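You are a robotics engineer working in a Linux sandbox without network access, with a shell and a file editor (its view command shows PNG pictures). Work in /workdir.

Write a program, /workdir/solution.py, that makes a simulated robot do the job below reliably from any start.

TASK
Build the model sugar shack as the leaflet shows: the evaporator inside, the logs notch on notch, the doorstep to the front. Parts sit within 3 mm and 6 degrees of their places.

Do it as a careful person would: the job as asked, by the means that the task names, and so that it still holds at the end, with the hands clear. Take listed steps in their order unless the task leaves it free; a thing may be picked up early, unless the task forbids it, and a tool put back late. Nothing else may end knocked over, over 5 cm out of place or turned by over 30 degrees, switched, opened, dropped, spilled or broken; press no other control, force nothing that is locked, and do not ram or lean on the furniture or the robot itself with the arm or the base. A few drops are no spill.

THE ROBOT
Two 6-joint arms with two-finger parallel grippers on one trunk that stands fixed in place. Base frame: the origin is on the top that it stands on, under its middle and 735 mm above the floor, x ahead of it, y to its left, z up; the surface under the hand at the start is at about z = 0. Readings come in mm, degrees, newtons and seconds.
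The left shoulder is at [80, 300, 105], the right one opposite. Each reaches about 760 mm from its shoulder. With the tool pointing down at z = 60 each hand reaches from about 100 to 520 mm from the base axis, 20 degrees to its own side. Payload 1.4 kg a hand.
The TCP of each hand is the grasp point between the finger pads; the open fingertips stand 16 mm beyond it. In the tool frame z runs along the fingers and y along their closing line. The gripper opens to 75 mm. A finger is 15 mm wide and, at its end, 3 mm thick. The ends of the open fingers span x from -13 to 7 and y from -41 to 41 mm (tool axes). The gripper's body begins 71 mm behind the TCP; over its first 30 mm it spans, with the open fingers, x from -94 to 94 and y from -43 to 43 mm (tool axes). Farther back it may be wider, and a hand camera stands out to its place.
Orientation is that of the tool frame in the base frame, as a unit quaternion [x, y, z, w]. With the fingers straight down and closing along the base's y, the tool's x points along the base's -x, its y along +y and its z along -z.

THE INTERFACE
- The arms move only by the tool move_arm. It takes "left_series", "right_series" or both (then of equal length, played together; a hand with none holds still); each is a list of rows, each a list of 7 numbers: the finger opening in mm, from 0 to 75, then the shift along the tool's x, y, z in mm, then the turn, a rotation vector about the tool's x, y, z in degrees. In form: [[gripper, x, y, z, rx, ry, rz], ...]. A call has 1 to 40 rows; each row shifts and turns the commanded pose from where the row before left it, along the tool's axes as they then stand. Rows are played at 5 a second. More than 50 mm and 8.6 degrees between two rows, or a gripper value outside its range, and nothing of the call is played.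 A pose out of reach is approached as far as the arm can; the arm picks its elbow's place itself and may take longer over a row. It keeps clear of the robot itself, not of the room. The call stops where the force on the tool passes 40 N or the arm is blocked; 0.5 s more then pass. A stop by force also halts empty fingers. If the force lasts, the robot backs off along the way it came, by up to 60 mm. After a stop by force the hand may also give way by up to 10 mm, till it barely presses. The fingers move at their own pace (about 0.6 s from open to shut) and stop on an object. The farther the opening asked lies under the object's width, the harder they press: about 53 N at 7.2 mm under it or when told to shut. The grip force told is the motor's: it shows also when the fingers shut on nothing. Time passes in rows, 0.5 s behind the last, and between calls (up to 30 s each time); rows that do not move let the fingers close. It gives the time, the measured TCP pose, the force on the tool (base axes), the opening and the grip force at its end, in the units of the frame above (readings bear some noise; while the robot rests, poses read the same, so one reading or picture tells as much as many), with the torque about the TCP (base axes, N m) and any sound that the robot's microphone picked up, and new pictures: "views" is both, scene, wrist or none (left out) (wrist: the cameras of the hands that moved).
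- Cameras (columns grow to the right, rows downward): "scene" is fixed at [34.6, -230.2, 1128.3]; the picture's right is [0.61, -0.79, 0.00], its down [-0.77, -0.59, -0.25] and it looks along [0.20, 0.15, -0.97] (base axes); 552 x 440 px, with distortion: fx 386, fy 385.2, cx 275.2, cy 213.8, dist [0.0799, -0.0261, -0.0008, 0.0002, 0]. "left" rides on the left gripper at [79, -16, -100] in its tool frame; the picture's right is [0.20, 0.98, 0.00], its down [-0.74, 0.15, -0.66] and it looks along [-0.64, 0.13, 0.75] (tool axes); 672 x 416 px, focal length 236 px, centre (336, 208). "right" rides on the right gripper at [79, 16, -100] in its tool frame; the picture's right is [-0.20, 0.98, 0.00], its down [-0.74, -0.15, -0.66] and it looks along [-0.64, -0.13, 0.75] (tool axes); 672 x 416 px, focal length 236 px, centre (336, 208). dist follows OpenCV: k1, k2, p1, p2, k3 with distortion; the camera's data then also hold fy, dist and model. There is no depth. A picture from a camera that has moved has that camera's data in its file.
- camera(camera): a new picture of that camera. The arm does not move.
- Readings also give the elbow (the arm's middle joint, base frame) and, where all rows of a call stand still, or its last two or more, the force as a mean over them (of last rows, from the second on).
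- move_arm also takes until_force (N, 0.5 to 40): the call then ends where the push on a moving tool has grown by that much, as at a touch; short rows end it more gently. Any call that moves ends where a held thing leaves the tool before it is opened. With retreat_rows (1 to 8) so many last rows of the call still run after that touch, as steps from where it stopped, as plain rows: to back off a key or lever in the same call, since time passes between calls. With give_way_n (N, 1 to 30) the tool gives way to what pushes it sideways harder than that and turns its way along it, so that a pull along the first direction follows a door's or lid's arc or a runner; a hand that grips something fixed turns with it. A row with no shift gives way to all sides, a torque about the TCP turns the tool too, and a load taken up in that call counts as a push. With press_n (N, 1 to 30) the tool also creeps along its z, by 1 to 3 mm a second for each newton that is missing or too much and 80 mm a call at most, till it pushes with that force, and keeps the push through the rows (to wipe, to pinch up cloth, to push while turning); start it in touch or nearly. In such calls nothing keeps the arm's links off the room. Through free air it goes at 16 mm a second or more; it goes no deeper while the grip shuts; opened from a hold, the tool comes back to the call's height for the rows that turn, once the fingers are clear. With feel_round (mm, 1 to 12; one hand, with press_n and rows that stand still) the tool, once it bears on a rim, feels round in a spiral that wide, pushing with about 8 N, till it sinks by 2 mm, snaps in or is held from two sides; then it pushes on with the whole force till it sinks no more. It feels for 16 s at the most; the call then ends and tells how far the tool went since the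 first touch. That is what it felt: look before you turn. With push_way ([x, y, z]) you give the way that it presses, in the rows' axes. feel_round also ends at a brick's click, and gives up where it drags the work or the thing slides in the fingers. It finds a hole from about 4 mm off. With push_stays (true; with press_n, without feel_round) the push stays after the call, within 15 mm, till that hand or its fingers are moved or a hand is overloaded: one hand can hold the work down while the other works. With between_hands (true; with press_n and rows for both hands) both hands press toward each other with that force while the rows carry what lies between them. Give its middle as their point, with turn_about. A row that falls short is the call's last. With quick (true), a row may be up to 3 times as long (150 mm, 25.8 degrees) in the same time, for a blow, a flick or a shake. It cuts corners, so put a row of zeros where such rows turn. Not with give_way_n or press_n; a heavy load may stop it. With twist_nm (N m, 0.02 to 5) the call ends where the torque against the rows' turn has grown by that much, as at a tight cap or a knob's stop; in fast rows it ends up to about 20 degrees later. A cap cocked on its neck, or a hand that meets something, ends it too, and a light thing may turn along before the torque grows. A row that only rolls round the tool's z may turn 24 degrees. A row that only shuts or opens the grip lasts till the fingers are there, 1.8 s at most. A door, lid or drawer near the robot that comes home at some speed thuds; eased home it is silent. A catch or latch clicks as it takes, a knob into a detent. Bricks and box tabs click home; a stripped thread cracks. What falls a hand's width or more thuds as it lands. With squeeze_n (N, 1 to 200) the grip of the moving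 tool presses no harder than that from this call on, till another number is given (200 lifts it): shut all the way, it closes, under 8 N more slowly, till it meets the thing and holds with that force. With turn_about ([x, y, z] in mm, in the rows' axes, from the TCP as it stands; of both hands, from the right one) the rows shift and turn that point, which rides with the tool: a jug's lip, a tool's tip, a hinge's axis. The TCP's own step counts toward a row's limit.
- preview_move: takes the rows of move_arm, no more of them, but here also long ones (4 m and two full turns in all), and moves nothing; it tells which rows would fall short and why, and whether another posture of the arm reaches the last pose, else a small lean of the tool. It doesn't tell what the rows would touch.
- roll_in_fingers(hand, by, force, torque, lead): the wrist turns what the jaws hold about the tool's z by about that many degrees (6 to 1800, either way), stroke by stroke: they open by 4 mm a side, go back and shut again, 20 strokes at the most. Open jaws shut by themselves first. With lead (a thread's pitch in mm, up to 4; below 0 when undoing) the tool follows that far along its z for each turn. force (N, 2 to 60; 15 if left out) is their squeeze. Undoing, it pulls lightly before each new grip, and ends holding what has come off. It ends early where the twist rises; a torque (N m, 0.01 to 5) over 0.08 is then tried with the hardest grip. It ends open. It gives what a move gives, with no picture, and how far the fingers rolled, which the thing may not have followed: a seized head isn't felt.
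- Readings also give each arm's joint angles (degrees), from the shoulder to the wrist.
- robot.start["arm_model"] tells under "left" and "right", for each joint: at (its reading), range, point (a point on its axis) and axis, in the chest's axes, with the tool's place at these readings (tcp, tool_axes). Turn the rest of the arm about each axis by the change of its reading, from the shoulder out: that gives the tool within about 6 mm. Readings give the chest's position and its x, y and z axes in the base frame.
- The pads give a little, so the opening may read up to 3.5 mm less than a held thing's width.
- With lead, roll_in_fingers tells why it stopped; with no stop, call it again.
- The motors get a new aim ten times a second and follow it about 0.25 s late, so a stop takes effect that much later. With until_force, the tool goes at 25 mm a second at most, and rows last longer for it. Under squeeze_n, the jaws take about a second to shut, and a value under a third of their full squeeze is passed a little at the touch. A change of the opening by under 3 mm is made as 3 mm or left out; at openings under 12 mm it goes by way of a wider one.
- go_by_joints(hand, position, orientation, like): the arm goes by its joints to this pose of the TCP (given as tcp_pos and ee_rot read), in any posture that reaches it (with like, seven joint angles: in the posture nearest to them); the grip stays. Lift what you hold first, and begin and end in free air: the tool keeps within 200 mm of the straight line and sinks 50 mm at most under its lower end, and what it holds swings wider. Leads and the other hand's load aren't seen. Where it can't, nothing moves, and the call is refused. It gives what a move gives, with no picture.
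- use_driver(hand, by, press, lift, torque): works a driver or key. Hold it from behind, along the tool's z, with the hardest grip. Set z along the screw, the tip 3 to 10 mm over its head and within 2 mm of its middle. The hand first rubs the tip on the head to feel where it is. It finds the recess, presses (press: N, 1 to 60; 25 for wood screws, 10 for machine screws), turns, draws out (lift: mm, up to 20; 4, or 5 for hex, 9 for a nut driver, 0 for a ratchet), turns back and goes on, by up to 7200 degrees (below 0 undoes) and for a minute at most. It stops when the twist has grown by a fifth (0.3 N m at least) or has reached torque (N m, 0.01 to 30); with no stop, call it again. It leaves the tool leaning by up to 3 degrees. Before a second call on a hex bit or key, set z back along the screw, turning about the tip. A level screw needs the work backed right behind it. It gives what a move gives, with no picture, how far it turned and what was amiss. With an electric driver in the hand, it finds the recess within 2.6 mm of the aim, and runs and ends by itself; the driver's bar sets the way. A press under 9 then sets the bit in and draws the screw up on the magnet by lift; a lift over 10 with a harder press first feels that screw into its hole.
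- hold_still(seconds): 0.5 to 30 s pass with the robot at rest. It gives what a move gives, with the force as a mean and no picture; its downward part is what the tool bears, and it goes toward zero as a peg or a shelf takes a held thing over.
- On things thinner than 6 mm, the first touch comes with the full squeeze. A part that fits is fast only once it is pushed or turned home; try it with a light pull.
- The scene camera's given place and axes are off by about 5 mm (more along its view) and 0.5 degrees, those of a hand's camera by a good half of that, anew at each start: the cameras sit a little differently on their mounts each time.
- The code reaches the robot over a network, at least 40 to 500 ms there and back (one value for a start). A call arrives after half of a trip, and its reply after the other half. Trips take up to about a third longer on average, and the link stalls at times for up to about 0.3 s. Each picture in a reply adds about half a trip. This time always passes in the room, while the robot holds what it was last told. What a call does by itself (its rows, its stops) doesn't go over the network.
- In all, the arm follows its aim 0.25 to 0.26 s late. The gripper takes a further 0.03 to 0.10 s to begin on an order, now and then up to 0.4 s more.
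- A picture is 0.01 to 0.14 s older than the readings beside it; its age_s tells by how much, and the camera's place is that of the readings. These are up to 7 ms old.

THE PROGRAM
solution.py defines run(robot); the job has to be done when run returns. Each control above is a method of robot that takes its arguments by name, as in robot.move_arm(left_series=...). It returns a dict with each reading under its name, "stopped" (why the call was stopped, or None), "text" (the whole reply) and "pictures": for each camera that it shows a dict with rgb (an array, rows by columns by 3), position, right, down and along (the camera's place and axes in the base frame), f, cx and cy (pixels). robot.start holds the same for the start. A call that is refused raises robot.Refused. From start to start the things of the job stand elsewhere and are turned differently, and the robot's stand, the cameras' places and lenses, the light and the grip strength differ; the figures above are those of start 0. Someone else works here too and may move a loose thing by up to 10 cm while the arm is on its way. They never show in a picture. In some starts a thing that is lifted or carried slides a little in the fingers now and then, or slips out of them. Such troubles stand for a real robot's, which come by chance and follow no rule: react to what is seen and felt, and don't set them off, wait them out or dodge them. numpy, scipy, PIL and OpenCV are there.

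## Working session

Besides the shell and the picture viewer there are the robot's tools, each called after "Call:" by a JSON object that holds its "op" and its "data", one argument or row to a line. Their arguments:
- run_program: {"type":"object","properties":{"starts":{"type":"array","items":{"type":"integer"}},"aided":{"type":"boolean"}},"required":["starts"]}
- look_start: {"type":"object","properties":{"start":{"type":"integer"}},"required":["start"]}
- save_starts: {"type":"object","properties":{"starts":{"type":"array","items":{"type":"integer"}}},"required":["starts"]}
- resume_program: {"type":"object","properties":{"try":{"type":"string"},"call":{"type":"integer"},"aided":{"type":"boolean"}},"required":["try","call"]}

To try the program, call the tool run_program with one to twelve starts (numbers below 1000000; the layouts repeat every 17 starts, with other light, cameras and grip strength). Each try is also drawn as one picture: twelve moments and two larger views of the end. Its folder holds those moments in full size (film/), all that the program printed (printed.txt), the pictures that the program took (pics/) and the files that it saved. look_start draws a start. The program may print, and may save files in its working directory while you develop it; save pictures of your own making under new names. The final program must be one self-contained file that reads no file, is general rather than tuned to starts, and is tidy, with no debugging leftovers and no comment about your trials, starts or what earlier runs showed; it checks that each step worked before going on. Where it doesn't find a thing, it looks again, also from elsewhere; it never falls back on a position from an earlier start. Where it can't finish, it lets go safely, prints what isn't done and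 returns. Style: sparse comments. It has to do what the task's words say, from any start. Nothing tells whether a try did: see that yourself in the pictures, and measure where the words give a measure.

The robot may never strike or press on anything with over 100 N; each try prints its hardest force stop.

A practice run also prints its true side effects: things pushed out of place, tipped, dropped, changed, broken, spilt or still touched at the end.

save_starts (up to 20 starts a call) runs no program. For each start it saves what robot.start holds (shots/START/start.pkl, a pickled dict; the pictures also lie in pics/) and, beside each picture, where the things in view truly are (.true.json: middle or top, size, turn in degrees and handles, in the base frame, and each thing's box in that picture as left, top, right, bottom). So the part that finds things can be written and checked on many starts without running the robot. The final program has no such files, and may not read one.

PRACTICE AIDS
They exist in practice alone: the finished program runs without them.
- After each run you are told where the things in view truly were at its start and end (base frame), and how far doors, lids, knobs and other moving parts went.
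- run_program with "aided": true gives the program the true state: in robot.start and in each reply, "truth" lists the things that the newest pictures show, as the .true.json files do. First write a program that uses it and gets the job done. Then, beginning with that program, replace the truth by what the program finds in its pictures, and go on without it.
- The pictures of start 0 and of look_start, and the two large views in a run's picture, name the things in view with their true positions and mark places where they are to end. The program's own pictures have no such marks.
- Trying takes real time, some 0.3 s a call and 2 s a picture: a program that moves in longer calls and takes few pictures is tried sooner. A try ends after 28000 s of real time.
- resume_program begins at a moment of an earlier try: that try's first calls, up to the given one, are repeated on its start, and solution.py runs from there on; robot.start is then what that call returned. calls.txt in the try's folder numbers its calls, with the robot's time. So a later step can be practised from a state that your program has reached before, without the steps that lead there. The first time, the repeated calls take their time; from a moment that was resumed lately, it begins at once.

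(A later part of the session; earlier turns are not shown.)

```bash
cd /workdir && cat src/g_scene.py src/h_job.py
```

```text
# ---------------------------------------------------------------- what is where

def level_axes(T):
    """The table's axes, in the frame T."""
    return pose(axes=T[:3, :3].T)


def on_table(T, mm, degrees):
    """Covariance of a pose that is only free to slide and turn on the table."""
    return spread((mm, mm, .15), (.2, .2, degrees), level_axes(T))


def overlap(kind, T, other, U):
    near = np.linalg.norm(T[:3, 3] - U[:3, 3]) < kind.shape.size + other.shape.size
    return near and min(a.hull.distance(carry(V, b.middle + .7 * (b.skin[::3] - b.middle))).min()
                        for a, b, V in ((kind, other, inv(T) @ U), (other, kind, inv(U) @ T))) < -1


class Thing(Frame):
    """A part that has been seen: on the table, in a hand or on the base."""

    def __init__(self, belief, kind):
        super().__init__(belief, None, SAME, WANDER)
        self.kind, self.evidence, self.closest, self.doubted, self.seen_in = kind, 0, 0, False, None

    def lay(self, T, mm=50, degrees=20):
        self.parent, self.local = None, self.kind.laid(T)
        self.loosen(on_table(self.local, mm, degrees), 0)


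class Scene:
    def __init__(self, robot):
        self.robot, self.belief, self.rng = robot, Belief(), np.random.default_rng(1)
        self.arms = [Arm(robot, side, self.belief) for side in ('left', 'right')]
        self.overhead = Frame(self.belief, None, camera_pose(robot.start['pictures']['scene']), spread((5, 5, 8), .6))
        self.things, self.table_colours, self.outlines = [], {}, {}
        self.upset = set()

    def all_of(self, kind):
        return sorted((thing for thing in self.things if thing.kind is kind), key=lambda thing: -thing.evidence)

    def loose(self, kind):
        return [thing for thing in self.all_of(kind) if thing.parent is None]

    def missing(self):
        return [kind for kind in KINDS
                if sum(thing.evidence >= 2 and not thing.doubted for thing in self.all_of(kind)) < kind.count]

    def group(self, thing):
        """The thing and what is built on it."""
        return [thing] + [other for other in self.things if other.parent is thing]

    def parts(self, thing):
        return [(member.kind, SAME if member is thing else member.local) for member in self.group(thing)]

    def forget(self, thing):
        if len(self.group(thing)) == 1:
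            self.things.remove(thing)
            self.belief.remove(thing)

    def bodies(self, but=()):
        return [(thing.kind.shape, thing.placed()) for thing in self.things if thing not in but]

    def in_the_way(self, kind, T, but=()):
        return [thing for thing in self.things if thing not in but and overlap(kind, T, thing.kind, thing.placed())]

    def view(self, picture, camera):
        view = View(picture, camera, *self.table_colours.get(camera, ()))
        self.table_colours[camera] = [view.table_colour]
        return view

    def hand_outline(self, arm):
        width = round(arm.held_width if arm.held else arm.width)
        if width not in self.outlines:
            self.outlines[width] = finger_outline(width)
        return [(shape, inv(arm.camera.local)) for shape in self.outlines[width]]

    def hiders(self, view, but=()):
        """All else that may be in a picture, in its camera's frame."""
        bodies, own = [(STAND, SAME)] + self.bodies(but), []
        for arm in self.arms:
            if arm.camera is view.camera:
                bodies += arm.link_bodies()[:1]
                own = self.hand_outline(arm)
            else:
                bodies += arm.link_bodies() + arm.hand_bodies()
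        back = inv(view.camera.placed())
        return own + [(shape, back @ T) for shape, T in bodies]

    def calibrate(self, arm, picture):
        """Learn from the fingers how the camera sits on the hand."""
        (fingers, T), roots = self.hand_outline(arm)
        view = self.view(picture, arm.camera)
        fit = view.fit([(fingers, SAME)], T, self.belief.doubt(arm.tool.seen_from(arm.camera)[1]), [roots], 3)
        if fit and fit.match > .4:
            self.absorb(view, arm.tool, fit, spread(.15, .08))

    def absorb(self, view, frame, fit, noise):
        T, J = frame.seen_from(view.camera)
        softer = np.linalg.inv(np.eye(6) + fit.information @ noise)
        pull = fit.pull + fit.information @ pose_twist(inv(T) @ fit.frame)
        self.belief.update(J, softer @ fit.information, softer @ pull)

    def learn(self, view, thing, fit):
        points = fit.edges['points']
        depth, span = np.median(points[:, 2]), np.linalg.norm(points.std(0)) * 3 + 5
        pixel = depth / view.focal[0]
        self.absorb(view, thing, fit, spread(np.array([.25, .25, .25 + .5 * depth / span]) * pixel,
                                             np.degrees(.5 * pixel / span), inv(fit.frame) @ pose(points.mean(0))))

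    def confirm(self, view, thing, fit):
        self.learn(view, thing, fit)
        thing.evidence = min(max(thing.evidence, 0) + min(.8 * fit.share + fit.count / 200, 2), 5)
        thing.closest, thing.doubted, thing.seen_in = max(thing.closest, fit.area), False, view

    def match(self, view, thing, extra=spread(.5, .4)):
        """Fit a thing to the picture from where it is believed to be."""
        T, J = thing.seen_from(view.camera)
        return view.match(self.parts(thing), T, self.belief.doubt(J) + extra, self.hiders(view, self.group(thing)))

    def rematch(self, view, parts, T, hiders, closely=False):
        """The best fit of something on the table from a rough pose, or from one that looks nearly the same."""
        kind, camera = parts[0][0], view.camera.placed()

        def loosely(T):
            doubt = self.belief.doubt(adjoint(inv(T)) @ view.camera.jacobian())
            return view.match(parts, T, doubt + on_table(camera @ T, 3 + kind.shape.size / 40, 8), hiders)

        fit = loosely(T)
        if fit is None or fit.match < .6 or fit.match > .96 and kind.count > 1 and not closely:
            return fit
        others = [loosely(fit.frame @ change) for change in kind.lookalikes[:None if closely else 4]]
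        return max([fit] + [other for other in others if other and other.score > 1.02 * fit.score
                            and other.count > .8 * fit.count], key=lambda fit: fit.score)

    def track(self, view, thing, closely):
        fit = self.match(view, thing)
        if fit is None:
            return None
        if fit.share > .4 and (closely or fit.match < SURE):
            other = self.rematch(view, self.parts(thing), fit.frame, self.hiders(view, self.group(thing)), closely)
            margin = 1.03 if fit.area > .5 * thing.closest else 1.25
            if other and other.match > LIKELY and other.score > margin * fit.score and other.count > .8 * fit.count:
                T = view.camera.placed() @ other.frame
                if not self.in_the_way(thing.kind, T, self.group(thing)):
                    thing.lay(T)
                    fit = other
        if fit.match > LIKELY:
            self.confirm(view, thing, fit)
        elif fit.share > .5 and fit.area > 120 and fit.match < .65:
            thing.evidence -= 1 if fit.colour > -.3 else 2.5
            thing.doubted = True
        return fit

    def discover(self, view, kinds, shaky):
        """Look for things in what the sure ones leave of the picture. Shaky ones yield to what fits better."""
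        camera, found = view.camera.placed(), []
        hiders = self.hiders(view, [member for thing in shaky for member in self.group(thing)])
        uncovered = 1 - cv2.dilate(view.covered(hiders), np.ones((3, 3)))
        for kind in kinds:
            house = [thing for thing in self.loose(kind) if len(self.group(thing)) > 1]
            for rest in kind.rests if kind in self.upset else kind.rests[:1]:
                free = uncovered.copy()
                for T in view.guesses(kind, rest, free, self.rng):
                    fit = self.rematch(view, self.parts(*house) if house else [(kind, SAME)], inv(camera) @ T, hiders)
                    if fit and fit.match > LIKELY and fit.count > 25 and (fit.share > .5 or fit.count > 150):
                        found.append((kind, fit, house))
                        free[view.covered([(kind.shape, fit.frame)]) > 0] = 0
        for kind, fit, house in sorted(found, key=lambda find: -find[1].merit):
            T = kind.laid(camera @ fit.frame)
            rivals = house + self.in_the_way(kind, T, self.group(*house) if house else ())
            if all(thing in shaky and shaky[thing].merit + .04 * fit.count < fit.merit for thing in rivals):
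                thing = next((rival for rival in rivals if rival.kind is kind), None) or Thing(self.belief, kind)
                for rival in set(rivals) - {thing}:
                    self.forget(rival)
                self.things += [thing] * (thing not in self.things)
                shaky.pop(thing, None)
                thing.lay(T)
                self.confirm(view, thing, fit)

    def observe(self, picture, camera, kinds=(), focus=None):
        """Follow the known things in a picture, and look for new ones of the given kinds and for those amiss."""
        view, shaky = self.view(picture, camera), {}
        for kind in KINDS:
            for thing in self.loose(kind):
                fit = self.track(view, thing, thing is focus or bool(kinds) and kind.count == 1)
                if fit and fit.match < SURE and fit.share > .5:
                    shaky[thing] = fit
        kinds = [kind for kind in KINDS if kind in kinds or any(thing.doubted for thing in self.loose(kind))]
        if kinds:
            self.discover(view, kinds, shaky)
        for thing in list(self.things):
            if thing.evidence < 0 or thing.doubted and thing.kind not in self.missing():
                self.forget(thing)
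        return view

    def drop_surplus(self):
        for kind in set(KINDS) - set(self.missing()):
            for thing in self.all_of(kind)[kind.count:]:
                if thing.evidence < 2:
                    self.forget(thing)

    def hold(self, arm, thing, grip):
        """The pads have closed on a thing, which has come to lie flat between them."""
        axes, upright = inv(grip.grasp), grip.grasp
        thing.attach(arm.tool, spread((.25, 3, .25), (3, .3, 3), upright))
        thing.constrain(arm.tool, axes, spread((50, .25, 50), (.4, 90, .4), upright))
        arm.held, arm.held_width, thing.first_look = thing, grip.width, None

    def follow_held(self, view, arm):
        thing = arm.held
        fit = self.match(view, thing, spread((3, .3, 3), (.4, 4, .4), inv(thing.local)))
        if fit is None or fit.match < .6:
            return
        if thing.first_look is None:
            self.learn(view, thing, fit)
            thing.first_look = fit.frame

    def release(self, arm, frame, seat):
        thing, arm.held = arm.held, None
        if frame:
            thing.parent, thing.local = frame, seat
            thing.loosen(spread(.5, .5), 0)
        else:
            thing.lay(thing.placed(), 2, 3)

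    def check_seat(self, view, thing):
        fit = self.match(view, thing, spread(2, 3, pose(thing.kind.middle)))
        return True
# ---------------------------------------------------------------- the job

SPOTS = np.array([(x, y, 15) for x in range(0, 701, 30) for y in range(-690, 691, 30)
                  if 60 < np.hypot(x - 60, abs(y) - 300) < 660], float)
UNSEEN = Shape([(np.vstack([box((530, 900), 700, (0, 1)), box((680, 900), 700, (280, 281))]), 'any'),
                (box((-300, 900), 900, (0, 150)), 'any')])


class Builder:
    def __init__(self, robot):
        self.robot, self.scene, self.steps = robot, Scene(robot), leaflet_steps()
        self.arms, self.rng = self.scene.arms, self.scene.rng
        self.hints = [np.array([300, 0, 0])]

    @property
    def base(self):
        return self.scene.all_of(BASE)[0]

    def other(self, arm):
        return self.arms[self.arms[0] is arm]

    def obstacles(self, arm, but=None):
        """What the arm has to keep clear of while the other one is parked."""
        other = self.other(arm)
        return Obstacles([(STAND, SAME)] + self.scene.bodies([but]) + other.link_bodies(other.parking))

    def move(self, arm, goal, unseen=()):
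        other = self.other(arm)
        bodies = [(STAND, SAME), *unseen] + self.scene.bodies([arm.held]) + other.link_bodies() + other.hand_bodies()
        path = find_path(arm, goal, Obstacles(bodies), self.rng)
        if path is None:
            raise Trouble(f'the {arm.side} arm finds no free way')
        arm.travel(path)

    def park(self, arm, unseen=()):
        if abs(arm.q - arm.parking).max() > 4:
            self.move(arm, arm.parking, unseen)

    def go(self, arm, goal, opening=None, unseen=()):
        self.park(self.other(arm), unseen)
        arm.opening = min(arm.opening, opening or 75)
        self.move(arm, goal, unseen)
        if opening and opening > arm.opening:
            arm.grip(opening)

    def look(self, arm, kinds=(), focus=None):
        view = self.scene.observe(arm.picture(), arm.camera, kinds, focus)
        if arm.held:
            self.scene.follow_held(view, arm)
        return view

    def begin(self):
        pictures = self.robot.start['pictures']
        for arm in self.arms:
            self.scene.calibrate(arm, pictures[arm.side])
        self.scene.observe(pictures['scene'], self.scene.overhead, [LEAFLET])
        for arm in self.arms:
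            self.scene.observe(pictures[arm.side], arm.camera, KINDS)
            arm.travel([arm.q - (0, 20, 0, 0, 0, 0)])

    def search(self, kinds, arms):
        """Look over the table from above, and again from other places, till these kinds are complete."""
        unseen = [(UNSEEN, SAME)]
        for attempt in range(4):
            need = np.ones(len(SPOTS))
            for arm in arms:
                postures, sights = viewpoints(arm, SPOTS, self.rng, 180)
                clear = arm.clearance(postures, Obstacles([(STAND, SAME)] + unseen + self.scene.bodies()), 75) > 20
                for _ in range(12):
                    missing = set(kinds) & set(self.scene.missing())
                    if not missing and arm.pictures >= 4:
                        break
                    hints = self.hints + [thing.placed()[:3, 3] for kind in missing for thing in self.scene.loose(kind)
                                          if thing.evidence < 2 or thing.doubted]
                    near = np.exp(-(np.linalg.norm(SPOTS[:, None] - hints, axis=2).min(1) / 110) ** 2)
                    gains = clear * (np.minimum(sights, need) @ ((SPOTS[:, 1] * arm.sign > -100) + 8 * near))
                    best = (gains / (250 + np.linalg.norm(postures - arm.q, axis=1))).argmax()
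                    if gains[best] < 22 and arm.pictures >= 4:
                        break
                    clear[best] = False
                    try:
                        self.go(arm, postures[best], 75, unseen)
                    except Trouble:
                        continue
                    self.look(arm, missing)
                    need = np.maximum(need - sights[best], 0)
            if not set(kinds) & set(self.scene.missing()):
                break
            self.scene.upset |= set(kinds) if attempt else set()
        self.scene.drop_surplus()

    def free_spots(self, thing, count):
        """Upright poses for a thing on bare table between the arms."""
        others = Obstacles([(STAND, SAME)] + self.scene.bodies([thing]))
        for _ in range(count * 10):
            T = pose((self.rng.uniform(120, 480), self.rng.uniform(-330, 330), 0)) @ turn(Z, self.rng.uniform(0, 360))
            T = T @ thing.kind.rests[0]
            if others.clearance(carry(T, thing.kind.skin)[None], 0, 22, table=False)[0] > 21:
                count -= 1
                yield T
            if not count:
                break

    def plan(self, step):
        """A grip that brings a part to its place, or else to a spot on the table from where one does."""
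        kind, base = step.kind, self.base.placed()
        things = [step.thing] if step.thing else [thing for thing in self.scene.loose(kind) if not thing.doubted]
        sources, goal, away = {thing: thing.placed() for thing in things}, base @ step.seat, base[:3, :3] @ step.away
        best = best_grip(self.arms, kind, sources, goal, self.obstacles, away)
        if best:
            best.spot = None
            if best.cost < 2.2:
                return best
        thing = best.thing if best else things[self.rng.integers(len(things))]
        limit = best.cost - 1 if best else 12
        for spot in self.free_spots(thing, 60):
            first = best_grip(self.arms, kind, {thing: sources[thing]}, spot, self.obstacles, limit=limit)
            second = first and best_grip(self.arms, kind, {thing: spot}, goal, self.obstacles, away, limit - .5 * first.cost)
            if second and second.cost + .5 * first.cost < limit:
                best, limit = first, second.cost + .5 * first.cost - .2
                best.spot = spot
        if best is None:
            raise Trouble(f'no hand can bring the {kind.name} to its place')
        return best

    def take(self, grip, away):
        arm, thing, kind = grip.arm, grip.thing, grip.thing.kind

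        def tool(height):
            return shifted(thing.placed() @ grip.grasp, height * way.way)

        for attempt in range(4):
            way = access(arm, kind, thing.placed(), grip.grasp, grip.width + TAKING, self.obstacles(arm, thing), away)
            if not way.room or attempt == 3:
                raise Trouble(f'the {kind.name} does not lie as planned')
            if attempt and arm.miss(tool(way.rise)) < 15:
                break
            self.go(arm, arm.inverse(tool(way.rise)), way.opening)
            view = self.look(arm, focus=thing)
            if thing.seen_in is not view:
                thing.doubted = True
                raise Trouble(f'the {kind.name} is not where it was')
        if abs(arm.opening - way.opening) > 2:
            arm.grip(way.opening)
        arm.settle(tool(way.rise), 2.5, 3)
        arm.follow(tool, way.rise, 2)
        arm.settle(tool(0), 1.3, 4)
        arm.grip(grip.width - 10)
        if not -4.5 < arm.width - grip.width < 2:
            arm.grip(way.opening)
            arm.follow(tool, 0, way.rise)
            thing.doubted = True
            raise Trouble(f'the fingers missed the {kind.name}')
        self.scene.hold(arm, thing, grip)
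        start = arm.tool.placed()
        arm.follow(lambda height: shifted(start, way_in(height, away)), 0, way.lift)
        self.look(arm)

    def put(self, arm, frame, seat, depth, away=0 * Z):
        """Lower the held part into a seat on a frame (None for the table) and let it go."""
        thing, kind = arm.held, arm.held.kind

        def place(S):
            return (frame.placed() if frame else SAME) @ seat @ S

        def tool(height):
            return shifted(place(S), way_in(height, away)) @ inv(thing.local)

        for attempt in range(4):
            grasp, obstacles = inv(thing.local), self.obstacles(arm, thing)
            costs = reach_costs(arm, place(kind.symmetries) @ grasp)
            ways = [(access(arm, kind, place(S), grasp, arm.held_width + LEAVING, obstacles, away), S, cost)
                    for S, cost in zip(kind.symmetries, costs) if cost < np.inf]
            way, S, _ = min(ways, key=lambda way: way[0].cost + way[2], default=(None, None, None))
            if not way or not way.room or attempt == 3:
                raise Trouble(f'the {kind.name} cannot be put down as it is held')
            if attempt and arm.miss(tool(way.lift)) < 15:
                break
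            self.go(arm, arm.inverse(tool(way.lift)))
            self.look(arm)
        arm.settle(tool(way.lift), 2, 3)
        gate = depth + 3
        arm.follow(tool, way.lift, gate + 3)
        for attempt in range(4):
            if frame:
                self.look(arm)
                arm.settle(tool(gate + 1.5), .8, 2, thing)
                arm.settle(tool(gate), .45, 6, thing)
            if self.lower(arm, tool, gate) or not frame:
                break
            arm.follow(tool, depth, gate + 3)
        else:
            arm.follow(tool, gate + 3, way.lift)
            raise Trouble(f'the {kind.name} does not go into its place')
        arm.relax()
        arm.grip(way.opening)
        self.scene.release(arm, frame, seat @ S)
        start = arm.tool.placed()
        arm.follow(lambda height: shifted(start, height * way.way), 0, way.rise)
        return self.look(arm)

    def lower(self, arm, tool, gate):
        """Let the held part down in short steps; False if it is held up on the way."""
        def height():
            return (arm.tool.placed() - tool(0))[2, 3]

        for goal in np.r_[np.arange(gate - 2, .5, -2), 0, -.7]:
            arm.nudge(arm.inverse(tool(goal)))
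            if height() > goal + 2.5:
                arm.nudge(arm.inverse(tool(goal)))
                if height() > goal + 2.5:
                    break
        return height() < 2

    def build(self, step):
        arm = next((arm for arm in self.arms if arm.held), None)
        away, spot = self.base.placed()[:3, :3] @ step.away, None
        if arm is None:
            grip = self.plan(step)
            arm, spot = grip.arm, grip.spot
            self.take(grip, away * (grip.thing.parent is not None))
            step.thing = grip.thing
        if spot is None:
            view = self.put(arm, self.base, step.seat, step.depth, away)
            return self.scene.check_seat(view, step.thing)
        self.put(arm, None, spot, 0)
        return False

    def run(self):
        self.begin()
        self.search(KINDS, self.arms[::-1])
        for step in self.steps:
            for attempt in range(4):
                try:
                    if self.build(step):
                        break
                except Trouble as trouble:
                    print(trouble)
            else:
                return
        for arm in self.arms:
            self.park(arm)


def run(robot):
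    Builder(robot).run()
```

```bash
cd /workdir && cat src/c1_vision.py src/d_belief.py; head -c 1200 src/c0_colour.py
```

```text
COLOUR_LOW, COLOUR_STEP, COLOUR_BINS = np.array([-1.3, -1.7, -2.6]), np.array([.03, .05, .15]), np.array([100, 70, 28])
LIKELY, SURE = .8, .92  # shares of a thing's edges that the picture bears out
GREYS = np.isin(MATERIALS, ['grey', 'dark', 'white', 'steel'])
ALIKE = np.eye(len(GREYS), dtype=bool) | np.outer(GREYS, GREYS)


def colour_table():
    """Log densities of every colour bin for each material; the last stands for mirrors and what is unknown."""
    colours = COLOUR_LOW + (np.indices(COLOUR_BINS).reshape(3, -1).T + .5) * COLOUR_STEP
    density = np.zeros((len(colours), len(COLOURS)))
    for i, material in enumerate(COLOURS):
        for share, *blob in COLOURS[material]:
            ab, al, bl = blob[6:]
            covariance = np.array([[1, ab, al], [ab, 1, bl], [al, bl, 1]]) * np.outer(blob[3:6], blob[3:6]) * 1.5
            d = colours - blob[:3]
            square = (d @ np.linalg.inv(covariance) * d).sum(1)
            density[:, i] += share * (1 + square / 9) ** -6 / np.sqrt(np.linalg.det(covariance))
    return np.float32(np.log(np.c_[density, .8 * density[:, 0] + .2 * density.mean(1)] + .3))


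COLOUR_TABLE = colour_table()
WOOD = np.float32(COLOUR_TABLE[:, 0] > np.maximum(COLOUR_TABLE[:, 1:-1].max(1), 1))


def colour_features(rgb):
    red, green, blue = np.moveaxis(np.log(rgb + 6), -1, 0)
    return np.stack([red - green, green - blue, green], -1)


# ---------------------------------------------------------------- pictures

def camera_pose(picture):
    axes = np.array([picture['right'], picture['down'], picture['along']], float).T
    return pose(picture['position'], Rotation.from_matrix(axes).as_matrix())


class View:
    """A picture with its optics. Poses handed to it are in the camera's frame."""

    def __init__(self, picture, camera, table_colour=(.3, .55, 4.7)):
        self.camera, self.rgb = camera, np.asarray(picture['rgb'], np.float32)
        self.height, self.width = self.rgb.shape[:2]
        self.focal = np.array([picture['f'], picture.get('fy', picture['f'])], float)
        self.centre = np.array([picture['cx'], picture['cy']], float) - .5
        if picture.get('dist') is not None:
            K = np.array([[self.focal[0], 0, self.centre[0]], [0, self.focal[1], self.centre[1]], [0, 0, 1]])
            self.rgb = cv2.undistort(self.rgb, K, np.array(picture['dist'], float))
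        features = colour_features(cv2.GaussianBlur(self.rgb, (0, 0), .7))
        self.table_colour = self.wood_colour(features, table_colour)
        bins = np.clip((features - self.table_colour - COLOUR_LOW) / COLOUR_STEP, 0, COLOUR_BINS - 1).astype(np.int32)
        self.colour = np.ravel_multi_index(np.moveaxis(bins, -1, 0), COLOUR_BINS)
        self.wood = WOOD[self.colour]

    def wood_colour(self, features, before):
        """The table's colour, against which all others are taken."""
        pixels = self.grid(6)
        x, y, _ = self.on_level(pixels, 0).T
        seen = features[pixels[:, 1], pixels[:, 0]][(x > 0) & (x < 650) & (abs(y) < 650)]
        wood = seen[(seen[:, 0] > .03) & (seen[:, 0] < .6) & (seen[:, 1] > .22) & (seen[:, 1] > .9 * seen[:, 0])]
        return np.median(wood, 0) if len(wood) > 250 else np.array(before)

    def grid(self, step):
        return np.mgrid[step // 2:self.height:step, step // 2:self.width:step].reshape(2, -1)[::-1].T

    def project(self, points):
        return points[..., :2] * (1 / np.maximum(points[..., 2:], 1)) * self.focal + self.centre

    def rays(self, pixels):
        return np.c_[(pixels - self.centre) / self.focal, np.ones(len(pixels))]

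    def on_level(self, pixels, height):
        camera = self.camera.placed()
        rays = self.rays(pixels) @ camera[:3, :3].T
        return camera[:3, 3] + rays * (height - camera[2, 3]) / np.minimum(rays[:, 2:], -1e-6)

    def inside(self, pixels, margin=0):
        u, v = pixels[..., 0], pixels[..., 1]
        return (u >= margin) & (v >= margin) & (u <= self.width - 1 - margin) & (v <= self.height - 1 - margin)

    def at(self, image, pixels):
        u, v = (np.clip(pixels[..., i] + .5, 0, n - 1).astype(int) for i, n in enumerate((self.width, self.height)))
        return image[v, u]

    def odds(self, pixels, material, other=-1):
        """Log odds that the pixels show the material rather than the other."""
        colour = self.at(self.colour, pixels)
        return np.clip(COLOUR_TABLE[colour, material] - COLOUR_TABLE[colour, other], -2, 2)

    def covered(self, bodies):
        """The picture's part that the bodies cover."""
        mask = np.zeros((self.height, self.width), np.uint8)
        for shape, T in bodies:
            for points, _ in shape.solids:
                points = carry(T, points)
                front, back = points[points[:, 2] > 8], points[points[:, 2] <= 8]
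                if len(front):
                    cut = front[:, None] + (back - front[:, None]) * (front[:, None, 2:] - 8) / (
                        front[:, None, 2:] - back[:, 2:])
                    outline = np.int32(np.rint(self.project(np.vstack([front, cut.reshape(-1, 3)]))))
                    cv2.fillConvexPoly(mask, cv2.convexHull(outline), 1)
        return mask

    def bounds(self, shape, T):
        corners = carry(T, shape.corners)
        if corners[:, 2].min() < 5:
            return np.array([[0, 0], [self.width, self.height]]) - 1e4 * (corners[:, 2].max() < 5)
        outline = self.project(corners)
        return np.array([outline.min(0), outline.max(0)])

    def near(self, bodies, others, margin=30):
        """Those of the others that may overlap the bodies in the picture."""
        own = np.vstack([self.bounds(*body) for body in bodies])
        low, high = own.min(0) - margin, own.max(0) + margin
        return [other for other in others for a, b in [self.bounds(*other)] if ((a < high) & (b > low)).all()]

    def cast(self, bodies, pixels):
        """Depth, body, material and normal seen at the pixels."""
        rays = self.rays(pixels)
        depth, body = np.full(len(rays), np.inf), np.full(len(rays), -1)
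        material, normal = np.full(len(rays), -1), np.zeros((len(rays), 3))
        for i, (shape, T) in enumerate(bodies):
            low, high = self.bounds(shape, T)
            near = np.flatnonzero(((pixels >= low) & (pixels <= high)).all(1))
            if len(near):
                t, face = shape.cast(-T[:3, 3] @ T[:3, :3], rays[near] @ T[:3, :3])
                closer = t < depth[near]
                near, face = near[closer], face[closer]
                depth[near], body[near] = t[closer], i
                material[near], normal[near] = shape.face_material[face], shape.planes[face, :3] @ T[:3, :3].T
        return depth, body, material, normal

    def appearance(self, kinds, hiders):
        """Pixels that parts (kind, pose) should show, what share of them that is, and the mean odds of their colours."""
        points = np.vstack([carry(T, kind.surface[0]) for kind, T in kinds])
        normals = np.vstack([kind.surface[1] @ T[:3, :3].T for kind, T in kinds])
        materials = np.concatenate([kind.surface[2] for kind, _ in kinds])
        area = np.maximum(-(points * normals).sum(1), 0) * self.focal.prod() / np.maximum(points[:, 2], 40) ** 3
        pixels = self.project(points)
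        shown = np.flatnonzero((area > 0) & (points[:, 2] > 10) & self.inside(pixels))
        if not len(shown):
            return 0, 0, 0
        depth, body = self.cast([(kind.shape, T) for kind, T in kinds] + hiders, pixels[shown])[:2]
        bare = depth > points[shown, 2] - 1
        area[shown[~bare & (body < len(kinds))]] = 0
        shown = shown[bare]
        seen = area[shown].sum() + 1e-9
        return seen, seen / (area.sum() + 1e-9), area[shown] @ self.odds(pixels[shown], materials[shown]) / seen

    def edge_points(self, bodies, hiders, spacing):
        """Points on the bodies' visible edges, with their outward normals and the materials on both sides."""
        found = []
        for i, (shape, T) in enumerate(bodies):
            ends = carry(T, shape.corners)[shape.edges]
            facing = (shape.sides @ T[:3, :3].T * ends[:, :1]).sum(2) < 0
            use = (facing[:, 0] != facing[:, 1]) | (facing[:, 0] & shape.sharp)
            use = np.flatnonzero(use & (ends[:, :, 2].min(1) > 10))
            run = np.diff(self.project(ends[use]), axis=1)[:, 0]
            length = np.linalg.norm(run, axis=1) + 1e-9
            count = np.where(length > 1.5, np.clip(np.round(length / spacing), 1, 150), 0).astype(int)
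            k = np.repeat(np.arange(len(use)), count)
            share = (np.arange(len(k)) - (np.cumsum(count) - count)[k] + .5) / count[k]
            a, b = ends[use[k], 0], ends[use[k], 1]
            share = share * a[:, 2] / (share * a[:, 2] + (1 - share) * b[:, 2])
            found.append(np.c_[a + (b - a) * share[:, None], (run / length[:, None])[k, ::-1] * (1, -1),
                               np.minimum(length / np.maximum(count, 1) / spacing, 1)[k], shape.drawn[use[k]],
                               np.full(len(k), i)])
        found = np.vstack(found)
        found = found[self.inside(self.project(found[:, :3]), 3)]
        points, normals, drawn = found[:, :3], found[:, 3:5], found[:, 6] > 0
        pixels = self.project(points)
        seen = self.cast(bodies + hiders, np.vstack([pixels - .4 * normals, pixels + .4 * normals]))
        depth, body, material, normal = (np.stack(np.split(a, 2)) for a in seen)
        miss = np.abs(depth - points[:, 2])
        own = (body == found[:, 7]) & (miss < 1 + .02 * points[:, 2])
        flip = own[1] & (~own[0] | (miss[1] < miss[0]))
        normals = np.where(flip[:, None], -normals, normals)
        inner, outer = np.where(flip, material[::-1], material)
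        beyond = np.where(flip, depth[0], depth[1]) - points[:, 2]
        differs = (inner != outer) | ((normal[0] * normal[1]).sum(1) < .72) | (beyond > 2 + .02 * points[:, 2])
        keep = own.any(0) & (differs | drawn) & (beyond > -1 - .02 * points[:, 2])
        return dict(points=points[keep], pixels=pixels[keep], normals=normals[keep], weight=found[keep, 5],
                    inner=inner[keep], outer=outer[keep])

    def edge_scores(self, edges, reach):
        """How much each place along the edge points' normals looks like that edge, in half-pixel steps."""
        steps = np.arange(-reach - 4, reach + 4.1, .5)
        grid = edges['pixels'][:, None] + edges['normals'][:, None] * steps[:, None]
        along = edges['normals'][:, None, ::-1] * (1.2, -1.2)
        colour = sum(cv2.remap(self.rgb, np.float32(grid + k * along), None, cv2.INTER_LINEAR,
                               borderMode=cv2.BORDER_REPLICATE) for k in (-1, 0, 1)) / 3
        contrast = np.linalg.norm(colour[:, 10:-6] - colour[:, 6:-10], axis=2)
        strength = contrast / (contrast + 6 + .12 * colour[:, 8:-8].mean(2))
        total = np.cumsum(self.odds(grid, edges['inner'][:, None], edges['outer'][:, None]), axis=1)
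        drop = ((total[:, 7:-9] - total[:, 1:-15]) - (total[:, 14:-2] - total[:, 8:-8])) / 6 / 3.5
        agreement = np.where(ALIKE[edges['inner'], edges['outer']][:, None], .45, np.clip(.15 + drop, .02, 1))
        return strength * agreement * self.inside(grid[:, 8:-8], 1), contrast

    def fit(self, bodies, start, prior, hiders, spacing=4):
        """Move bodies, given relative to a frame, as one onto their edges in the picture.

        The prior is the covariance of the frame's error along its own axes."""
        frame, stiffness = start, np.linalg.inv(prior)
        for stage, width in enumerate((0, 0, 2.2, 1.3, .8)):
            edges = self.edge_points([(shape, frame @ T) for shape, T in bodies], hiders, spacing)
            if len(edges['points']) < 8:
                return None
            p, n, weight = edges['points'], edges['normals'] * self.focal, edges['weight']
            pull = np.c_[n, -(n * p[:, :2]).sum(1) / p[:, 2]] / p[:, 2:] @ frame[:3, :3]
            J = np.c_[pull, np.cross(carry(inv(frame), p), pull)]
            moved = pose_twist(inv(start) @ frame)
            if not width:
                wander = np.percentile(np.sqrt(((J @ prior) * J).sum(1)), 80)
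                reach = int(np.clip(2.5 * wander, 4, 8 if stage else 45))
                scores = self.edge_scores(edges, reach)[0] * weight[:, None]
                frame = frame @ twist_pose(best_shift(scores, J, moved, stiffness, reach))
                continue
            reach = int(2.5 * width + 1.5)
            scores, contrast = self.edge_scores(edges, reach)
            steps = np.arange(-reach, reach + .1, .5)
            peak = (contrast[:, 1:-1] >= contrast[:, :-2]) & (contrast[:, 1:-1] >= contrast[:, 2:])
            k = 1 + (scores[:, 1:-1] * peak * np.exp(-.5 * (steps[1:-1] / (1.5 * width)) ** 2)).argmax(1)
            rows = np.arange(len(k))
            a, b, c = (contrast[rows, k + i] for i in (-1, 0, 1))
            offset = steps[k] + np.clip(.25 * (c - a) / np.maximum(2 * b - a - c, 1e-6), -.25, .25)
            quality = scores[rows, k] * peak[rows, k - 1]
            shift = np.zeros(6)
            for _ in range(4):
                close = np.clip(1 - ((offset - J @ shift) / (2.5 * width)) ** 2, 0, 1) ** 2
                trusted = J.T * weight * quality * close
                shift = np.linalg.solve(trusted @ J + stiffness, trusted @ offset - stiffness @ moved)
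            frame = frame @ twist_pose(shift)
        matched = (np.abs(offset - J @ shift) < 1.2) & (quality > .08)
        return Fit(frame=frame, information=trusted @ J, pull=trusted @ (offset - J @ shift), edges=edges,
                   matched=matched, count=weight.sum(), match=weight @ matched / weight.sum(),
                   score=weight @ (quality * close) / weight.sum())

    def match(self, parts, T, prior, hiders):
        """Fit parts (kind, pose relative to T) to the picture; None if they are hardly in view."""
        hiders = self.near([(kind.shape, T @ local) for kind, local in parts], hiders, 80)
        area, share, _ = self.appearance([(kind, T @ local) for kind, local in parts], hiders)
        if area < 60 or share < .2 and area < 1500:
            return None
        fit = self.fit([(kind.shape, local) for kind, local in parts], T, prior, hiders, np.clip(area ** .5 / 25, 2.5, 6))
        if fit is None or fit.count < 15:
            return None
        fit.area, fit.share, fit.colour = self.appearance([(kind, fit.frame @ local) for kind, local in parts], hiders)
        fit.match *= np.clip(.7 + .3 * fit.colour, 0, 1)
        fit.merit = fit.count * (fit.match - .7)
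        return fit

    def guesses(self, kind, rest, free, rng):
        """Poses at which the free pixels show this kind's colours with bare table in front, best first."""
        points, normals, materials = kind.surface
        rest = shifted(rest, -carry(rest, points).mean(0) * (1, 1, 0))
        points, normals = carry(rest, points), normals @ rest[:3, :3].T
        telling = (normals[:, 2] > -.5 * np.linalg.norm(normals, axis=1)) & (materials != MATERIALS.index('any'))
        use = rng.permutation(np.flatnonzero(telling))[:110]
        points, normals, materials = points[use], np.float32(normals[use]), materials[use]
        size, top, camera = kind.shape.size, points[:, 2].max(), self.camera.placed()
        border, outward = footprint(carry(rest, kind.shape.corners), 6 + size / 60)

        def merit(guess):
            T = np.tile(SAME, (len(guess), 1, 1))
            T[:, :3, :3], T[:, :2, 3] = spin(2, guess[:, 2]), guess[:, :2]
            T = np.float32(inv(camera) @ T)
            eye = -np.einsum('gk,gkj->gj', T[:, :3, 3], T[:, :3, :3])
            area = np.maximum(eye @ normals.T - (points * normals).sum(1), 0)
            pixels = self.project(carry(T, points))
            seen = area * self.inside(pixels) * self.at(free, pixels)
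            own = (seen * self.odds(pixels, materials)).sum(1) / (.7 * area + .3 * seen + 1e-9).sum(1)
            pixels = self.project(carry(T, border))
            shown = (eye @ outward.T > -6 * camera[2, 3] / top) * self.inside(pixels) * self.at(free, pixels)
            bare = (shown * self.at(self.wood, pixels)).sum(1) / (shown.sum(1) + 1)
            return own * bare ** 2

        pixels = self.grid(2)
        odds = np.max([self.odds(pixels, m) for m in np.unique(materials)], 0) * self.at(free, pixels)
        radius = size * self.focal[0] / camera[2, 3] / 2
        blobs = cv2.GaussianBlur(np.maximum(odds, 0).reshape((self.height // 2, -1)), (0, 0), 1 + radius / 16).ravel()
        places = self.on_level(pixels, rng.choice(points[:, 2], (len(pixels), 1)))[:, :2]
        chance = np.maximum(blobs - .25, 0) * self.at(cv2.blur(self.wood, (int(2 * radius) + 9,) * 2), pixels) ** 2
        chance = np.float64(chance) * in_reach(places) * (np.linalg.norm(places - camera[:2, 3], axis=1) < 2 * camera[2, 3])
        if np.count_nonzero(chance) < 6:
            return
        guess = np.c_[places[rng.choice(len(chance), 2500, p=chance / chance.sum())], rng.uniform(*kind.yaws, 2500)]
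        guess[:, :2] += rng.normal(0, size / 30, (len(guess), 2))
        merits = merit(guess)
        for _ in range(kind.count + 3):
            keep = np.argsort(-merits)[:300]
            guess, merits = guess[keep], np.minimum(merits[keep], merit(guess[keep]))
            first = best = guess[merits.argmax()]
            if merits.max() < .1:
                return
            for width in (1, .6, .35, .2):
                tries = best + np.r_[np.zeros((1, 3)), rng.normal(0, width, (120, 3))] * (size / 12, size / 12, 14)
                scores = merit(tries)
                best = tries[scores.argmax()]
            if scores.max() > .25:
                yield pose((*best[:2], 0)) @ turn(Z, best[2]) @ rest
            for place in (first, best):
                merits[np.linalg.norm(guess[:, :2] - place[:2], axis=1) < size / 8] = 0


def footprint(corners, margin):
    """Points on the table round a lying shape, and their outward directions."""
    foot = corners[corners[:, 2] < 14, :2]
    foot = foot[ConvexHull(foot).vertices]
    sides = np.roll(foot, -1, 0) - foot
    length = np.linalg.norm(sides, axis=1)
    along = np.linspace(0, length.sum(), 28, endpoint=False)
    k = np.searchsorted(np.cumsum(length), along)
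    points = np.r_[foot[k] + sides[k] * (1 - (np.cumsum(length)[k] - along) / length[k])[:, None], foot]
    outward = (sides / length[:, None])[:, ::-1] * (1, -1)
    outward = np.r_[outward[k], np.roll(outward, 1, 0)]
    return np.c_[points + margin * outward, np.zeros(len(points))], np.c_[outward, np.zeros(len(points))]


def in_reach(places):
    return (places[..., 0] > -90) & (np.hypot(places[..., 0] - 60, abs(places[..., 1]) - 300) < 740)


def best_shift(scores, J, moved, stiffness, reach):
    """Search the pose shift under which most edge points land on edges, narrowing a cloud of guesses."""
    rng, mean = np.random.default_rng(0), np.zeros(6)
    cloud = np.linalg.inv(stiffness + (J.T @ J) / len(J) / reach ** 2 * 2)
    pick = np.arange(0, len(J), 1 + len(J) // 160)
    scores, J = np.float32(scores[pick]), J[pick]
    for _ in range(7 if reach > 8 else 3):
        blur = max(1, round(1.2 * np.sqrt(((J @ cloud) * J).sum(1).mean())))
        smooth = cv2.blur(cv2.dilate(scores, np.ones((1, blur))), (blur | 1, 1))
        smooth[:, [0, -1]] = smooth.mean(1, keepdims=True)
        guesses = mean + rng.standard_normal((600, 6)) @ np.linalg.cholesky(cloud).T
        k = np.clip(np.rint(2 * (guesses @ J.T + reach)), 0, scores.shape[1] - 1).astype(int)
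        total = guesses + moved
        merit = smooth[np.arange(len(J)), k].mean(1) - .003 * ((total @ stiffness) * total).sum(1)
        best = guesses[np.argsort(-merit)[:30]]
        mean, cloud = best.mean(0), np.cov(best.T) + .12 * cloud
    return mean
# ---------------------------------------------------------------- estimating poses

class Belief:
    """One Kalman filter over the errors of the arms, the cameras and the things."""

    def __init__(self):
        self.P = np.zeros((0, 0))
        self.members = []

    def add(self, member, covariance):
        member.slot = np.arange(len(covariance)) + len(self.P)
        self.members.append(member)
        self.P = block_diag(self.P, covariance)

    def remove(self, member):
        self.members.remove(member)
        self.P = np.delete(np.delete(self.P, member.slot, 0), member.slot, 1)
        for other in self.members:
            other.slot = other.slot - len(member.slot) * (other.slot > member.slot[0])

    def doubt(self, J):
        return J @ self.P @ J.T

    def renew(self, member, J, noise):
        """The member's error becomes J times all errors, plus noise."""
        self.P[member.slot] = J @ self.P
        self.P[:, member.slot] = self.P @ J.T
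        self.P[np.ix_(member.slot, member.slot)] += noise

    def update(self, J, information, pull):
        """Take in a measurement, given as its information and that times its residual."""
        cross = self.P @ J.T
        gain = cross @ np.linalg.inv(np.eye(len(J)) + information @ J @ cross)
        self.P -= gain @ information @ cross.T
        self.P = (self.P + self.P.T) / 2
        errors = gain @ pull
        for member in self.members:
            member.correct(errors[member.slot])


class Frame:
    """An uncertain pose relative to a parent (None for the table); its error is taken along its own axes."""

    def __init__(self, belief, parent, local, covariance):
        self.belief, self.parent, self.local = belief, parent, local
        belief.add(self, covariance)

    def correct(self, error):
        self.local = self.local @ twist_pose(error)

    def placed(self):
        return self.parent.placed() @ self.local if self.parent else self.local

    def jacobian(self):
        J = adjoint(inv(self.local)) @ self.parent.jacobian() if self.parent else np.zeros((6, len(self.belief.P)))
        J[:, self.slot] += np.eye(6)
        return J

    def seen_from(self, other):
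        """Its pose in the other's frame, and that pose's Jacobian."""
        if other is None:
            return self.placed(), self.jacobian()
        T = inv(other.placed()) @ self.placed()
        return T, self.jacobian() - adjoint(inv(T)) @ other.jacobian()

    def attach(self, parent, noise):
        self.local, J = self.seen_from(parent)
        self.parent = parent
        self.belief.renew(self, J, noise)

    def loosen(self, noise, keep=1.):
        self.belief.renew(self, keep * np.eye(len(self.belief.P))[self.slot], noise)

    def constrain(self, other, T, covariance):
        """Learn that its pose in the other's frame is near T."""
        now, J = self.seen_from(other)
        information = np.linalg.inv(covariance)
        self.belief.update(J, information, information @ pose_twist(inv(now) @ T))
# ---------------------------------------------------------------- colours

# Per material, blobs of log(red / green), log(green / blue) and log(green), each less the table's:
# share, mean, standard deviations, correlations.
COLOURS = {
    'table': [(.79, 0, .01, -.01, .024, .045, .16, .43, -.35, -.14),
              (.19, 0, .01, -.01, .024, .045, .16, .43, -.35, -.14),
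              (.02, -.08, -.2, .19, .059, .097, .24, .85, -.72, -.58)],
    'light wood': [(.87, .18, .05, -.35, .04, .089, .21, .54, -.52, -.25),
                   (.13, .23, .22, -.75, .058, .103, .25, .65, -.55, -.6)],
    'dark wood': [(.82, .13, -.23, -.75, .066, .083, .22, .73, -.44, -.38),
                  (.18, .13, -.03, -.9, .106, .113, .34, .43, -.6, -.54)],
    'green': [(.92, -.42, -.02, -.17, .028, .048, .19, -.37, -.15, -.01),
              (.08, -.27, .15, -.77, .126, .153, .35, .03, -.1, -.78)],
    'red': [(.57, .73, -.3, -.86, .072, .06, .2, .38, -.38, -.48),
            (.43, .49, -.33, -.61, .142, .091, .25, .41, -.74, -.51)],
    'blue': [(.73, -.5, -.8, -.48, .086, .071, .21, .86, -.28, -.26),
             (.27, -.3, -.62, -.79, .085, .098, .3, .86, .31, .19)],
    'yellow': [(.64, .03, .
```

```bash
cd /workdir && cat spy.py x_dev.py cfg.py rl.py mock.py mocktest.py build.py lib.py; ls runs; ls runs/010_start0 runs/010_start0/pics | head -70
```

```text
import pickle,time,traceback,os,copy
np.set_printoptions(precision=2,suppress=True,linewidth=220)
LOG=open('trace.txt','w');B=None
def say(*a): print(*a,file=LOG,flush=True)
def now(): return max(a.reply['time_s'] for a in B.arms)
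def tw(T): v=pose_twist(T);return np.r_[v[:3],np.degrees(v[3:])]
def wrap(cls,name,before=None,after=None):
    f=getattr(cls,name)
    def g(s,*a,**k):
        c=before(s,*a,**k) if before else None
        r=f(s,*a,**k)
        if after: after(c,r,s,*a,**k)
        return r
    setattr(cls,name,g)
def world_err(A,T): return np.r_[A[:3,3]-T[:3,3],np.degrees(Rotation.from_matrix(A[:3,:3]@T[:3,:3].T).as_rotvec())]
wrap(Arm,'nudge',lambda s,g:(s.q,s.aim),lambda c,r,s,g:say('   nudge z%.1f'%s.forward(g)[2,3],'err',world_err(s.tool.placed(),s.forward(g)),'dq',s.q-g,'lag',s.aim-s.q))
wrap(Arm,'travel',None,lambda c,r,s,p,*a:say('  travel',s.side,'t%.0f'%now(),len(p),'to',s.tool.placed()[:3,3].round(),'q',s.q.round(),'err',world_err(s.tool.placed(),s.forward(p[-1]))[:3]))
wrap(Arm,'grip',None,lambda c,r,s,o:say('  grip',o,'->',s.width,s.reply[s.side+'_grasp_force']))
_m=View.match
def m(s,parts,T,prior,hiders):
    f=_m(s,parts,T,prior,hiders)
    if f: f.kind=parts[0][0];f.thing=None;f.start=T;s.__dict__.setdefault('fits',[]).append(f)
    return f
View.match=m
def learned(c,r,s,view,thing,fit): fit.thing=thing
wrap(Scene,'learn',None,learned)
def save_view(view,tag):
    s=1.5;im=cv2.resize(view.rgb[:,:,::-1].astype(np.uint8),None,fx=s,fy=s,interpolation=cv2.INTER_CUBIC)
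    for f in view.__dict__.get('fits',[]):
        if f.thing or getattr(f,'show',0):
            for p,m in zip(f.edges['pixels'],f.matched): cv2.circle(im,tuple(np.int32(((p+.5)*s-.5)*16)),12,((255,255,0) if f.thing else (0,255,255)) if m else (255,0,255),-1,cv2.LINE_AA,4)
    os.makedirs('ov',exist_ok=True);cv2.imwrite('ov/%s.jpg'%tag,im[::-1,::-1],[1,90])
N=[0]
def looked(c,view,s,arm,*a,**k):
    N[0]+=1;save_view(view,'%03d'%N[0])
    say('  look #%d'%N[0],arm.side,'call',CALLS[0],'shift',world_err(arm.tool.placed(),c[0]),' '.join('%s%.2f'%(f.kind.name[:3],f.match) for f in view.__dict__.get('fits',[]) if f.thing),'+',[t.kind.name for t in s.scene.things if t not in c[1]],'-',[t.kind.name for t in c[1] if t not in s.scene.things],'?',[t.kind.name for t in s.scene.things if t.doubted])
    for t in s.scene.all_of(BASE):
        if t in c[2] and t.seen_in is view: say('       base shift rel tool',world_err(c[0]@inv(arm.tool.placed())@t.placed(),c[2][t]))
wrap(Builder,'look',lambda s,arm,*a,**k:(arm.tool.placed(),list(s.scene.things),{t:t.placed() for t in s.scene.things}),looked)
def held(c,r,s,view,arm):
    L=view.__dict__.get('fits',[])[c[0]:]
    for f in L: f.show=1;say('       held fit m%.2f n%d'%(f.match,f.count),'tool-axes shift',world_err(arm.camera.local@f.frame,arm.camera.local@f.start),'belief shift',world_err(arm.held.local,c[1]) if arm.held else None)
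wrap(Scene,'follow_held',lambda s,view,arm:(len(view.__dict__.get('fits',[])),arm.held.local),held)
def checked(c,r,s,view,thing,*a):
    for f in view.__dict__.get('fits',[])[c:]: f.show=1;say('  CHECK',r,'m%.2f n%d share %.1f'%(f.match,f.count,f.share),tw(inv(f.start)@f.frame))
    save_view(view,'%03d'%N[0])
wrap(Scene,'check_seat',lambda s,view,*a:len(view.__dict__.get('fits',[])),checked)
def planned(c,g,s,step):
    T=g.thing.placed()@g.grasp;say(' PLAN',step.kind.name,g.arm.side,'cost %.1f'%g.cost,'at',g.thing.placed()[:3,3].round(),'grasp',g.grasp[:3,3].round(),'w',g.width,'tilt %.0f'%np.degrees(np.arccos(-T[2,2].clip(-1,1))),'spot',None if g.spot is None else g.spot[:3,3].round(),'cpu %.1f'%(time.process_time()-c))
wrap(Builder,'plan',lambda s,step:time.process_time(),planned)
wrap(Builder,'build',lambda s,step:say('STEP',s.steps.index(step),step.kind.name,'t%.0f'%now(),'call',CALLS[0]))
wrap(Builder,'put',lambda s,*a,**k:say(' PUT call',CALLS[0]))
wrap(Builder,'lower',None,lambda c,r,s,arm,tool,gate:say('  LOWER',r,'err',world_err(arm.tool.placed(),tool(0))))
wrap(Builder,'search',lambda s,kinds,*a:say(' SEARCH',[k.name for k in kinds]),lambda c,r,s,*a:say(' searched; missing',[k.name for k in s.scene.missing()],'t%.0f'%now(),[(t.kind.name[:3],*t.placed()[:2,3].round().astype(int).tolist()) for t in s.scene.things]))
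_ti=Trouble.__init__
def ti(s,*a): say(' TROUBLE',*a,'call',CALLS[0]);_ti(s,*a)
Trouble.__init__=ti
CALLS=[0]
class Count:
    def __init__(s,r): s.r=r;s.start=r.start;s.Refused=r.Refused
    def __getattr__(s,n):
        def f(**k):
            CALLS[0]+=1;return getattr(s.r,n)(**k)
        return f
def spy_run(robot):
    global B
    if type(robot).__name__!='Mock':
        from dev import Log
        robot=Log(robot)
    B=Builder(Count(robot));cfg={};exec(open('/workdir/cfg.py').read(),cfg)
    if cfg.get('STEPS'): B.steps=B.steps[:cfg['STEPS']]
    try: B.run()
    except Exception: say(traceback.format_exc());print(traceback.format_exc()[-600:])
    say('END t%.0f'%now(),'calls',CALLS[0],'pics',N[0],'cpu %.0f'%time.process_time())
    print('t%.0f'%now(),'calls',CALLS[0],'pics',N[0])
_run=run
def run(robot):
    import sys;sys.path.insert(0,'/workdir')
    exec(open('/workdir/spy.py').read(),globals())
    spy_run(robot)
STEPS=4
import pickle,glob,cv2,numpy as np,os
def runlog(d):
    if not os.path.exists(d): d=glob.glob(f'/workdir/runs/{d}*')[0]
    f=open(d+'/log.pkl','rb');out=[]
    while True:
        try: out.append(pickle.load(f))
        except EOFError: break
    files={}
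    for x in sorted(glob.glob(d+'/pics/*.png')):
        im=cv2.imread(x)[:,:,::-1].copy(); files[int(im.sum())]=(x,im)
    for n,kw,o in out:
        for c,p in (o.get('pictures') or {}).items():
            if p['sum'] in files: p['file'],p['rgb']=files[p['sum']]
    return out
def pics(L,cam=None):
    return [(o,c,p) for n,kw,o in L for c,p in (o.get('pictures') or {}).items() if (cam is None or c==cam) and 'rgb' in p]
from lib import *
import geo
class Mock:
    class Refused(Exception): pass
    def __init__(s,i):
        s.start=geo.load(i);s.cmd={c:read_pose(s.start,c) for c in('left','right')};s.g={c:75. for c in s.cmd};s.t=0;s.calls=0;s.pics=0
    def reply(s,cams=()):
        o={'stopped':None,'time_s':s.t,'pictures':{c:s.start['pictures'][c] for c in cams}};s.pics+=len(cams);s.calls+=1
        for c,T in s.cmd.items():
            o[c+'_tcp_pos']=T[:3,3].round(1).tolist();o[c+'_ee_rot']=Rotation.from_matrix(T[:3,:3]).as_quat().round(3).tolist();o[c+'_opening']=s.g[c];o[c+'_force']=[0,0,0];o[c+'_grasp_force']=0
        return o
    def move_arm(s,views='none',**kw):
        cams=[]
        for c in s.cmd:
            rows=kw.get(c+'_series')
            if rows is None: continue
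            assert 0<len(rows)<=40
            for r in rows:
                assert np.linalg.norm(r[1:4])<50 and np.linalg.norm(r[4:])<8.6 and 0<=r[0]<=75,r
                s.cmd[c]=s.cmd[c]@twist_pose(np.r_[r[1:4],np.radians(r[4:])]);s.g[c]=r[0]
            s.t+=.2*len(rows)+.5
            if views=='wrist': cams.append(c)
        return s.reply(cams)
    def camera(s,camera): return {'pictures':{camera:s.start['pictures'][camera]}}
import os,sys;os.environ['OMP_NUM_THREADS']='1';os.environ['OPENBLAS_NUM_THREADS']='1'
import mock,lib,pickle,numpy as np,cv2
from multiprocessing import Pool
def f(i):
    g={};exec(compile(open('/workdir/solution.py').read(),'/workdir/solution.py','exec'),g)
    R=mock.Mock(i);L=pickle.load(open(f'/workdir/shots/{i}/things.pkl','rb'));os.makedirs(f'/tmp/mock{i}',exist_ok=True);os.chdir(f'/tmp/mock{i}')
    Scene=g['Scene'];rgb=np.zeros((8,8,3))
    def observe(s,picture,camera,kinds=(),focus=None):
        if not s.things:
            for k in g['KINDS']:
                for n,T,e in sorted([l for l in L if l[0]==k.name],key=lambda l:-l[2])[:k.count] or [(0,lib.pose((560,-110,0))@lib.turn(lib.Z,-90),0)]:
                    t=g['Thing'](s.belief,k);t.lay(T,1,1);t.evidence=5;s.things.append(t)
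        v=g['Fit'](rgb=rgb,camera=camera)
        for t in s.things: t.seen_in=v
        return v
    Scene.observe=observe;Scene.calibrate=lambda *a:None;Scene.follow_held=lambda *a:None;Scene.check_seat=lambda *a:True;Scene.match=lambda *a:None
    take=g['Builder'].take;grip=g['Arm'].grip;W=[0]
    def t(s,gr,*a): W[0]=gr.width-1;return take(s,gr,*a)
    def gr(s,o): grip(s,o);s.width=max(s.width,W[0])
    g['Builder'].take=t;g['Arm'].grip=gr
    exec(open('/workdir/spy.py').read().replace("exec(open('/workdir/cfg.py').read(),cfg)","0"),g);g['spy_run'](R);os.chdir('/workdir')
    T=open(f'/tmp/mock{i}/trace.txt').read().split('\n')
    print(i,[l for l in T if 'TROUBLE' in l or 'END' in l],[l.split()[1] for l in T if 'PLAN' in l and 'spot None' not in l],'max plan cpu',max(float(l.split()[-1]) for l in T if 'PLAN' in l),flush=True)
if __name__=='__main__':
    with Pool(2) as p: p.map(f,[int(a) for a in sys.argv[1:]] or range(17),1)
import sys,glob
def source(extra=(),skip=()):
    return '\n\n'.join(open(f).read() for f in sorted(glob.glob('/workdir/src/*.py')) if not any(s in f for s in skip))+''.join('\n\n'+open(f).read() for f in extra)
if __name__=='__main__':
    open('/workdir/solution.py','w').write(source(sys.argv[1:]))
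import glob
for _f in sorted(glob.glob('/workdir/src/*.py')): exec(compile(open(_f).read(),_f,'exec'))
np.set_printoptions(precision=2,suppress=True,linewidth=200)
002_start1
003_start10
004_start10
005_start5
006_start5
007_start10
007_start3
007_start5
008_start0
008_start1
008_start2
008_start3
008_start4
008_start5
008_start6
008_start7
008_start8
009_start10
009_start11
009_start12
009_start13
009_start14
009_start15
009_start16
009_start9
010_start0
010_start8
runs/010_start0:
calls.txt
film
film.png
log.pkl
ov
pics
printed.txt
solution.py
trace.txt

runs/010_start0/pics:
000_left.json
000_left.png
000_right.json
000_right.png
000_scene.json
000_scene.png
007_right.json
007_right.png
009_right.json
009_right.png
012_right.json
012_right.png
014_right.json
014_right.png
017_right.json
017_right.png
020_right.json
020_right.png
022_right.json
022_right.png
025_right.json
025_right.png
027_right.json
027_right.png
030_right.json
030_right.png
032_right.json
032_right.png
035_right.json
035_right.png
040_left.json
040_left.png
043_left.json
043_left.png
045_left.json
045_left.png
048_left.json
048_left.png
052_right.json
052_right.png
069_right.json
069_right.png
072_right.json
072_right.png
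076_right.json
076_right.png
102_right.json
102_right.png
105_right.json
105_right.png
117_right.json
117_right.png
120_right.json
120_right.png
125_right.json
125_right.png
150_right.json
150_right.png
```

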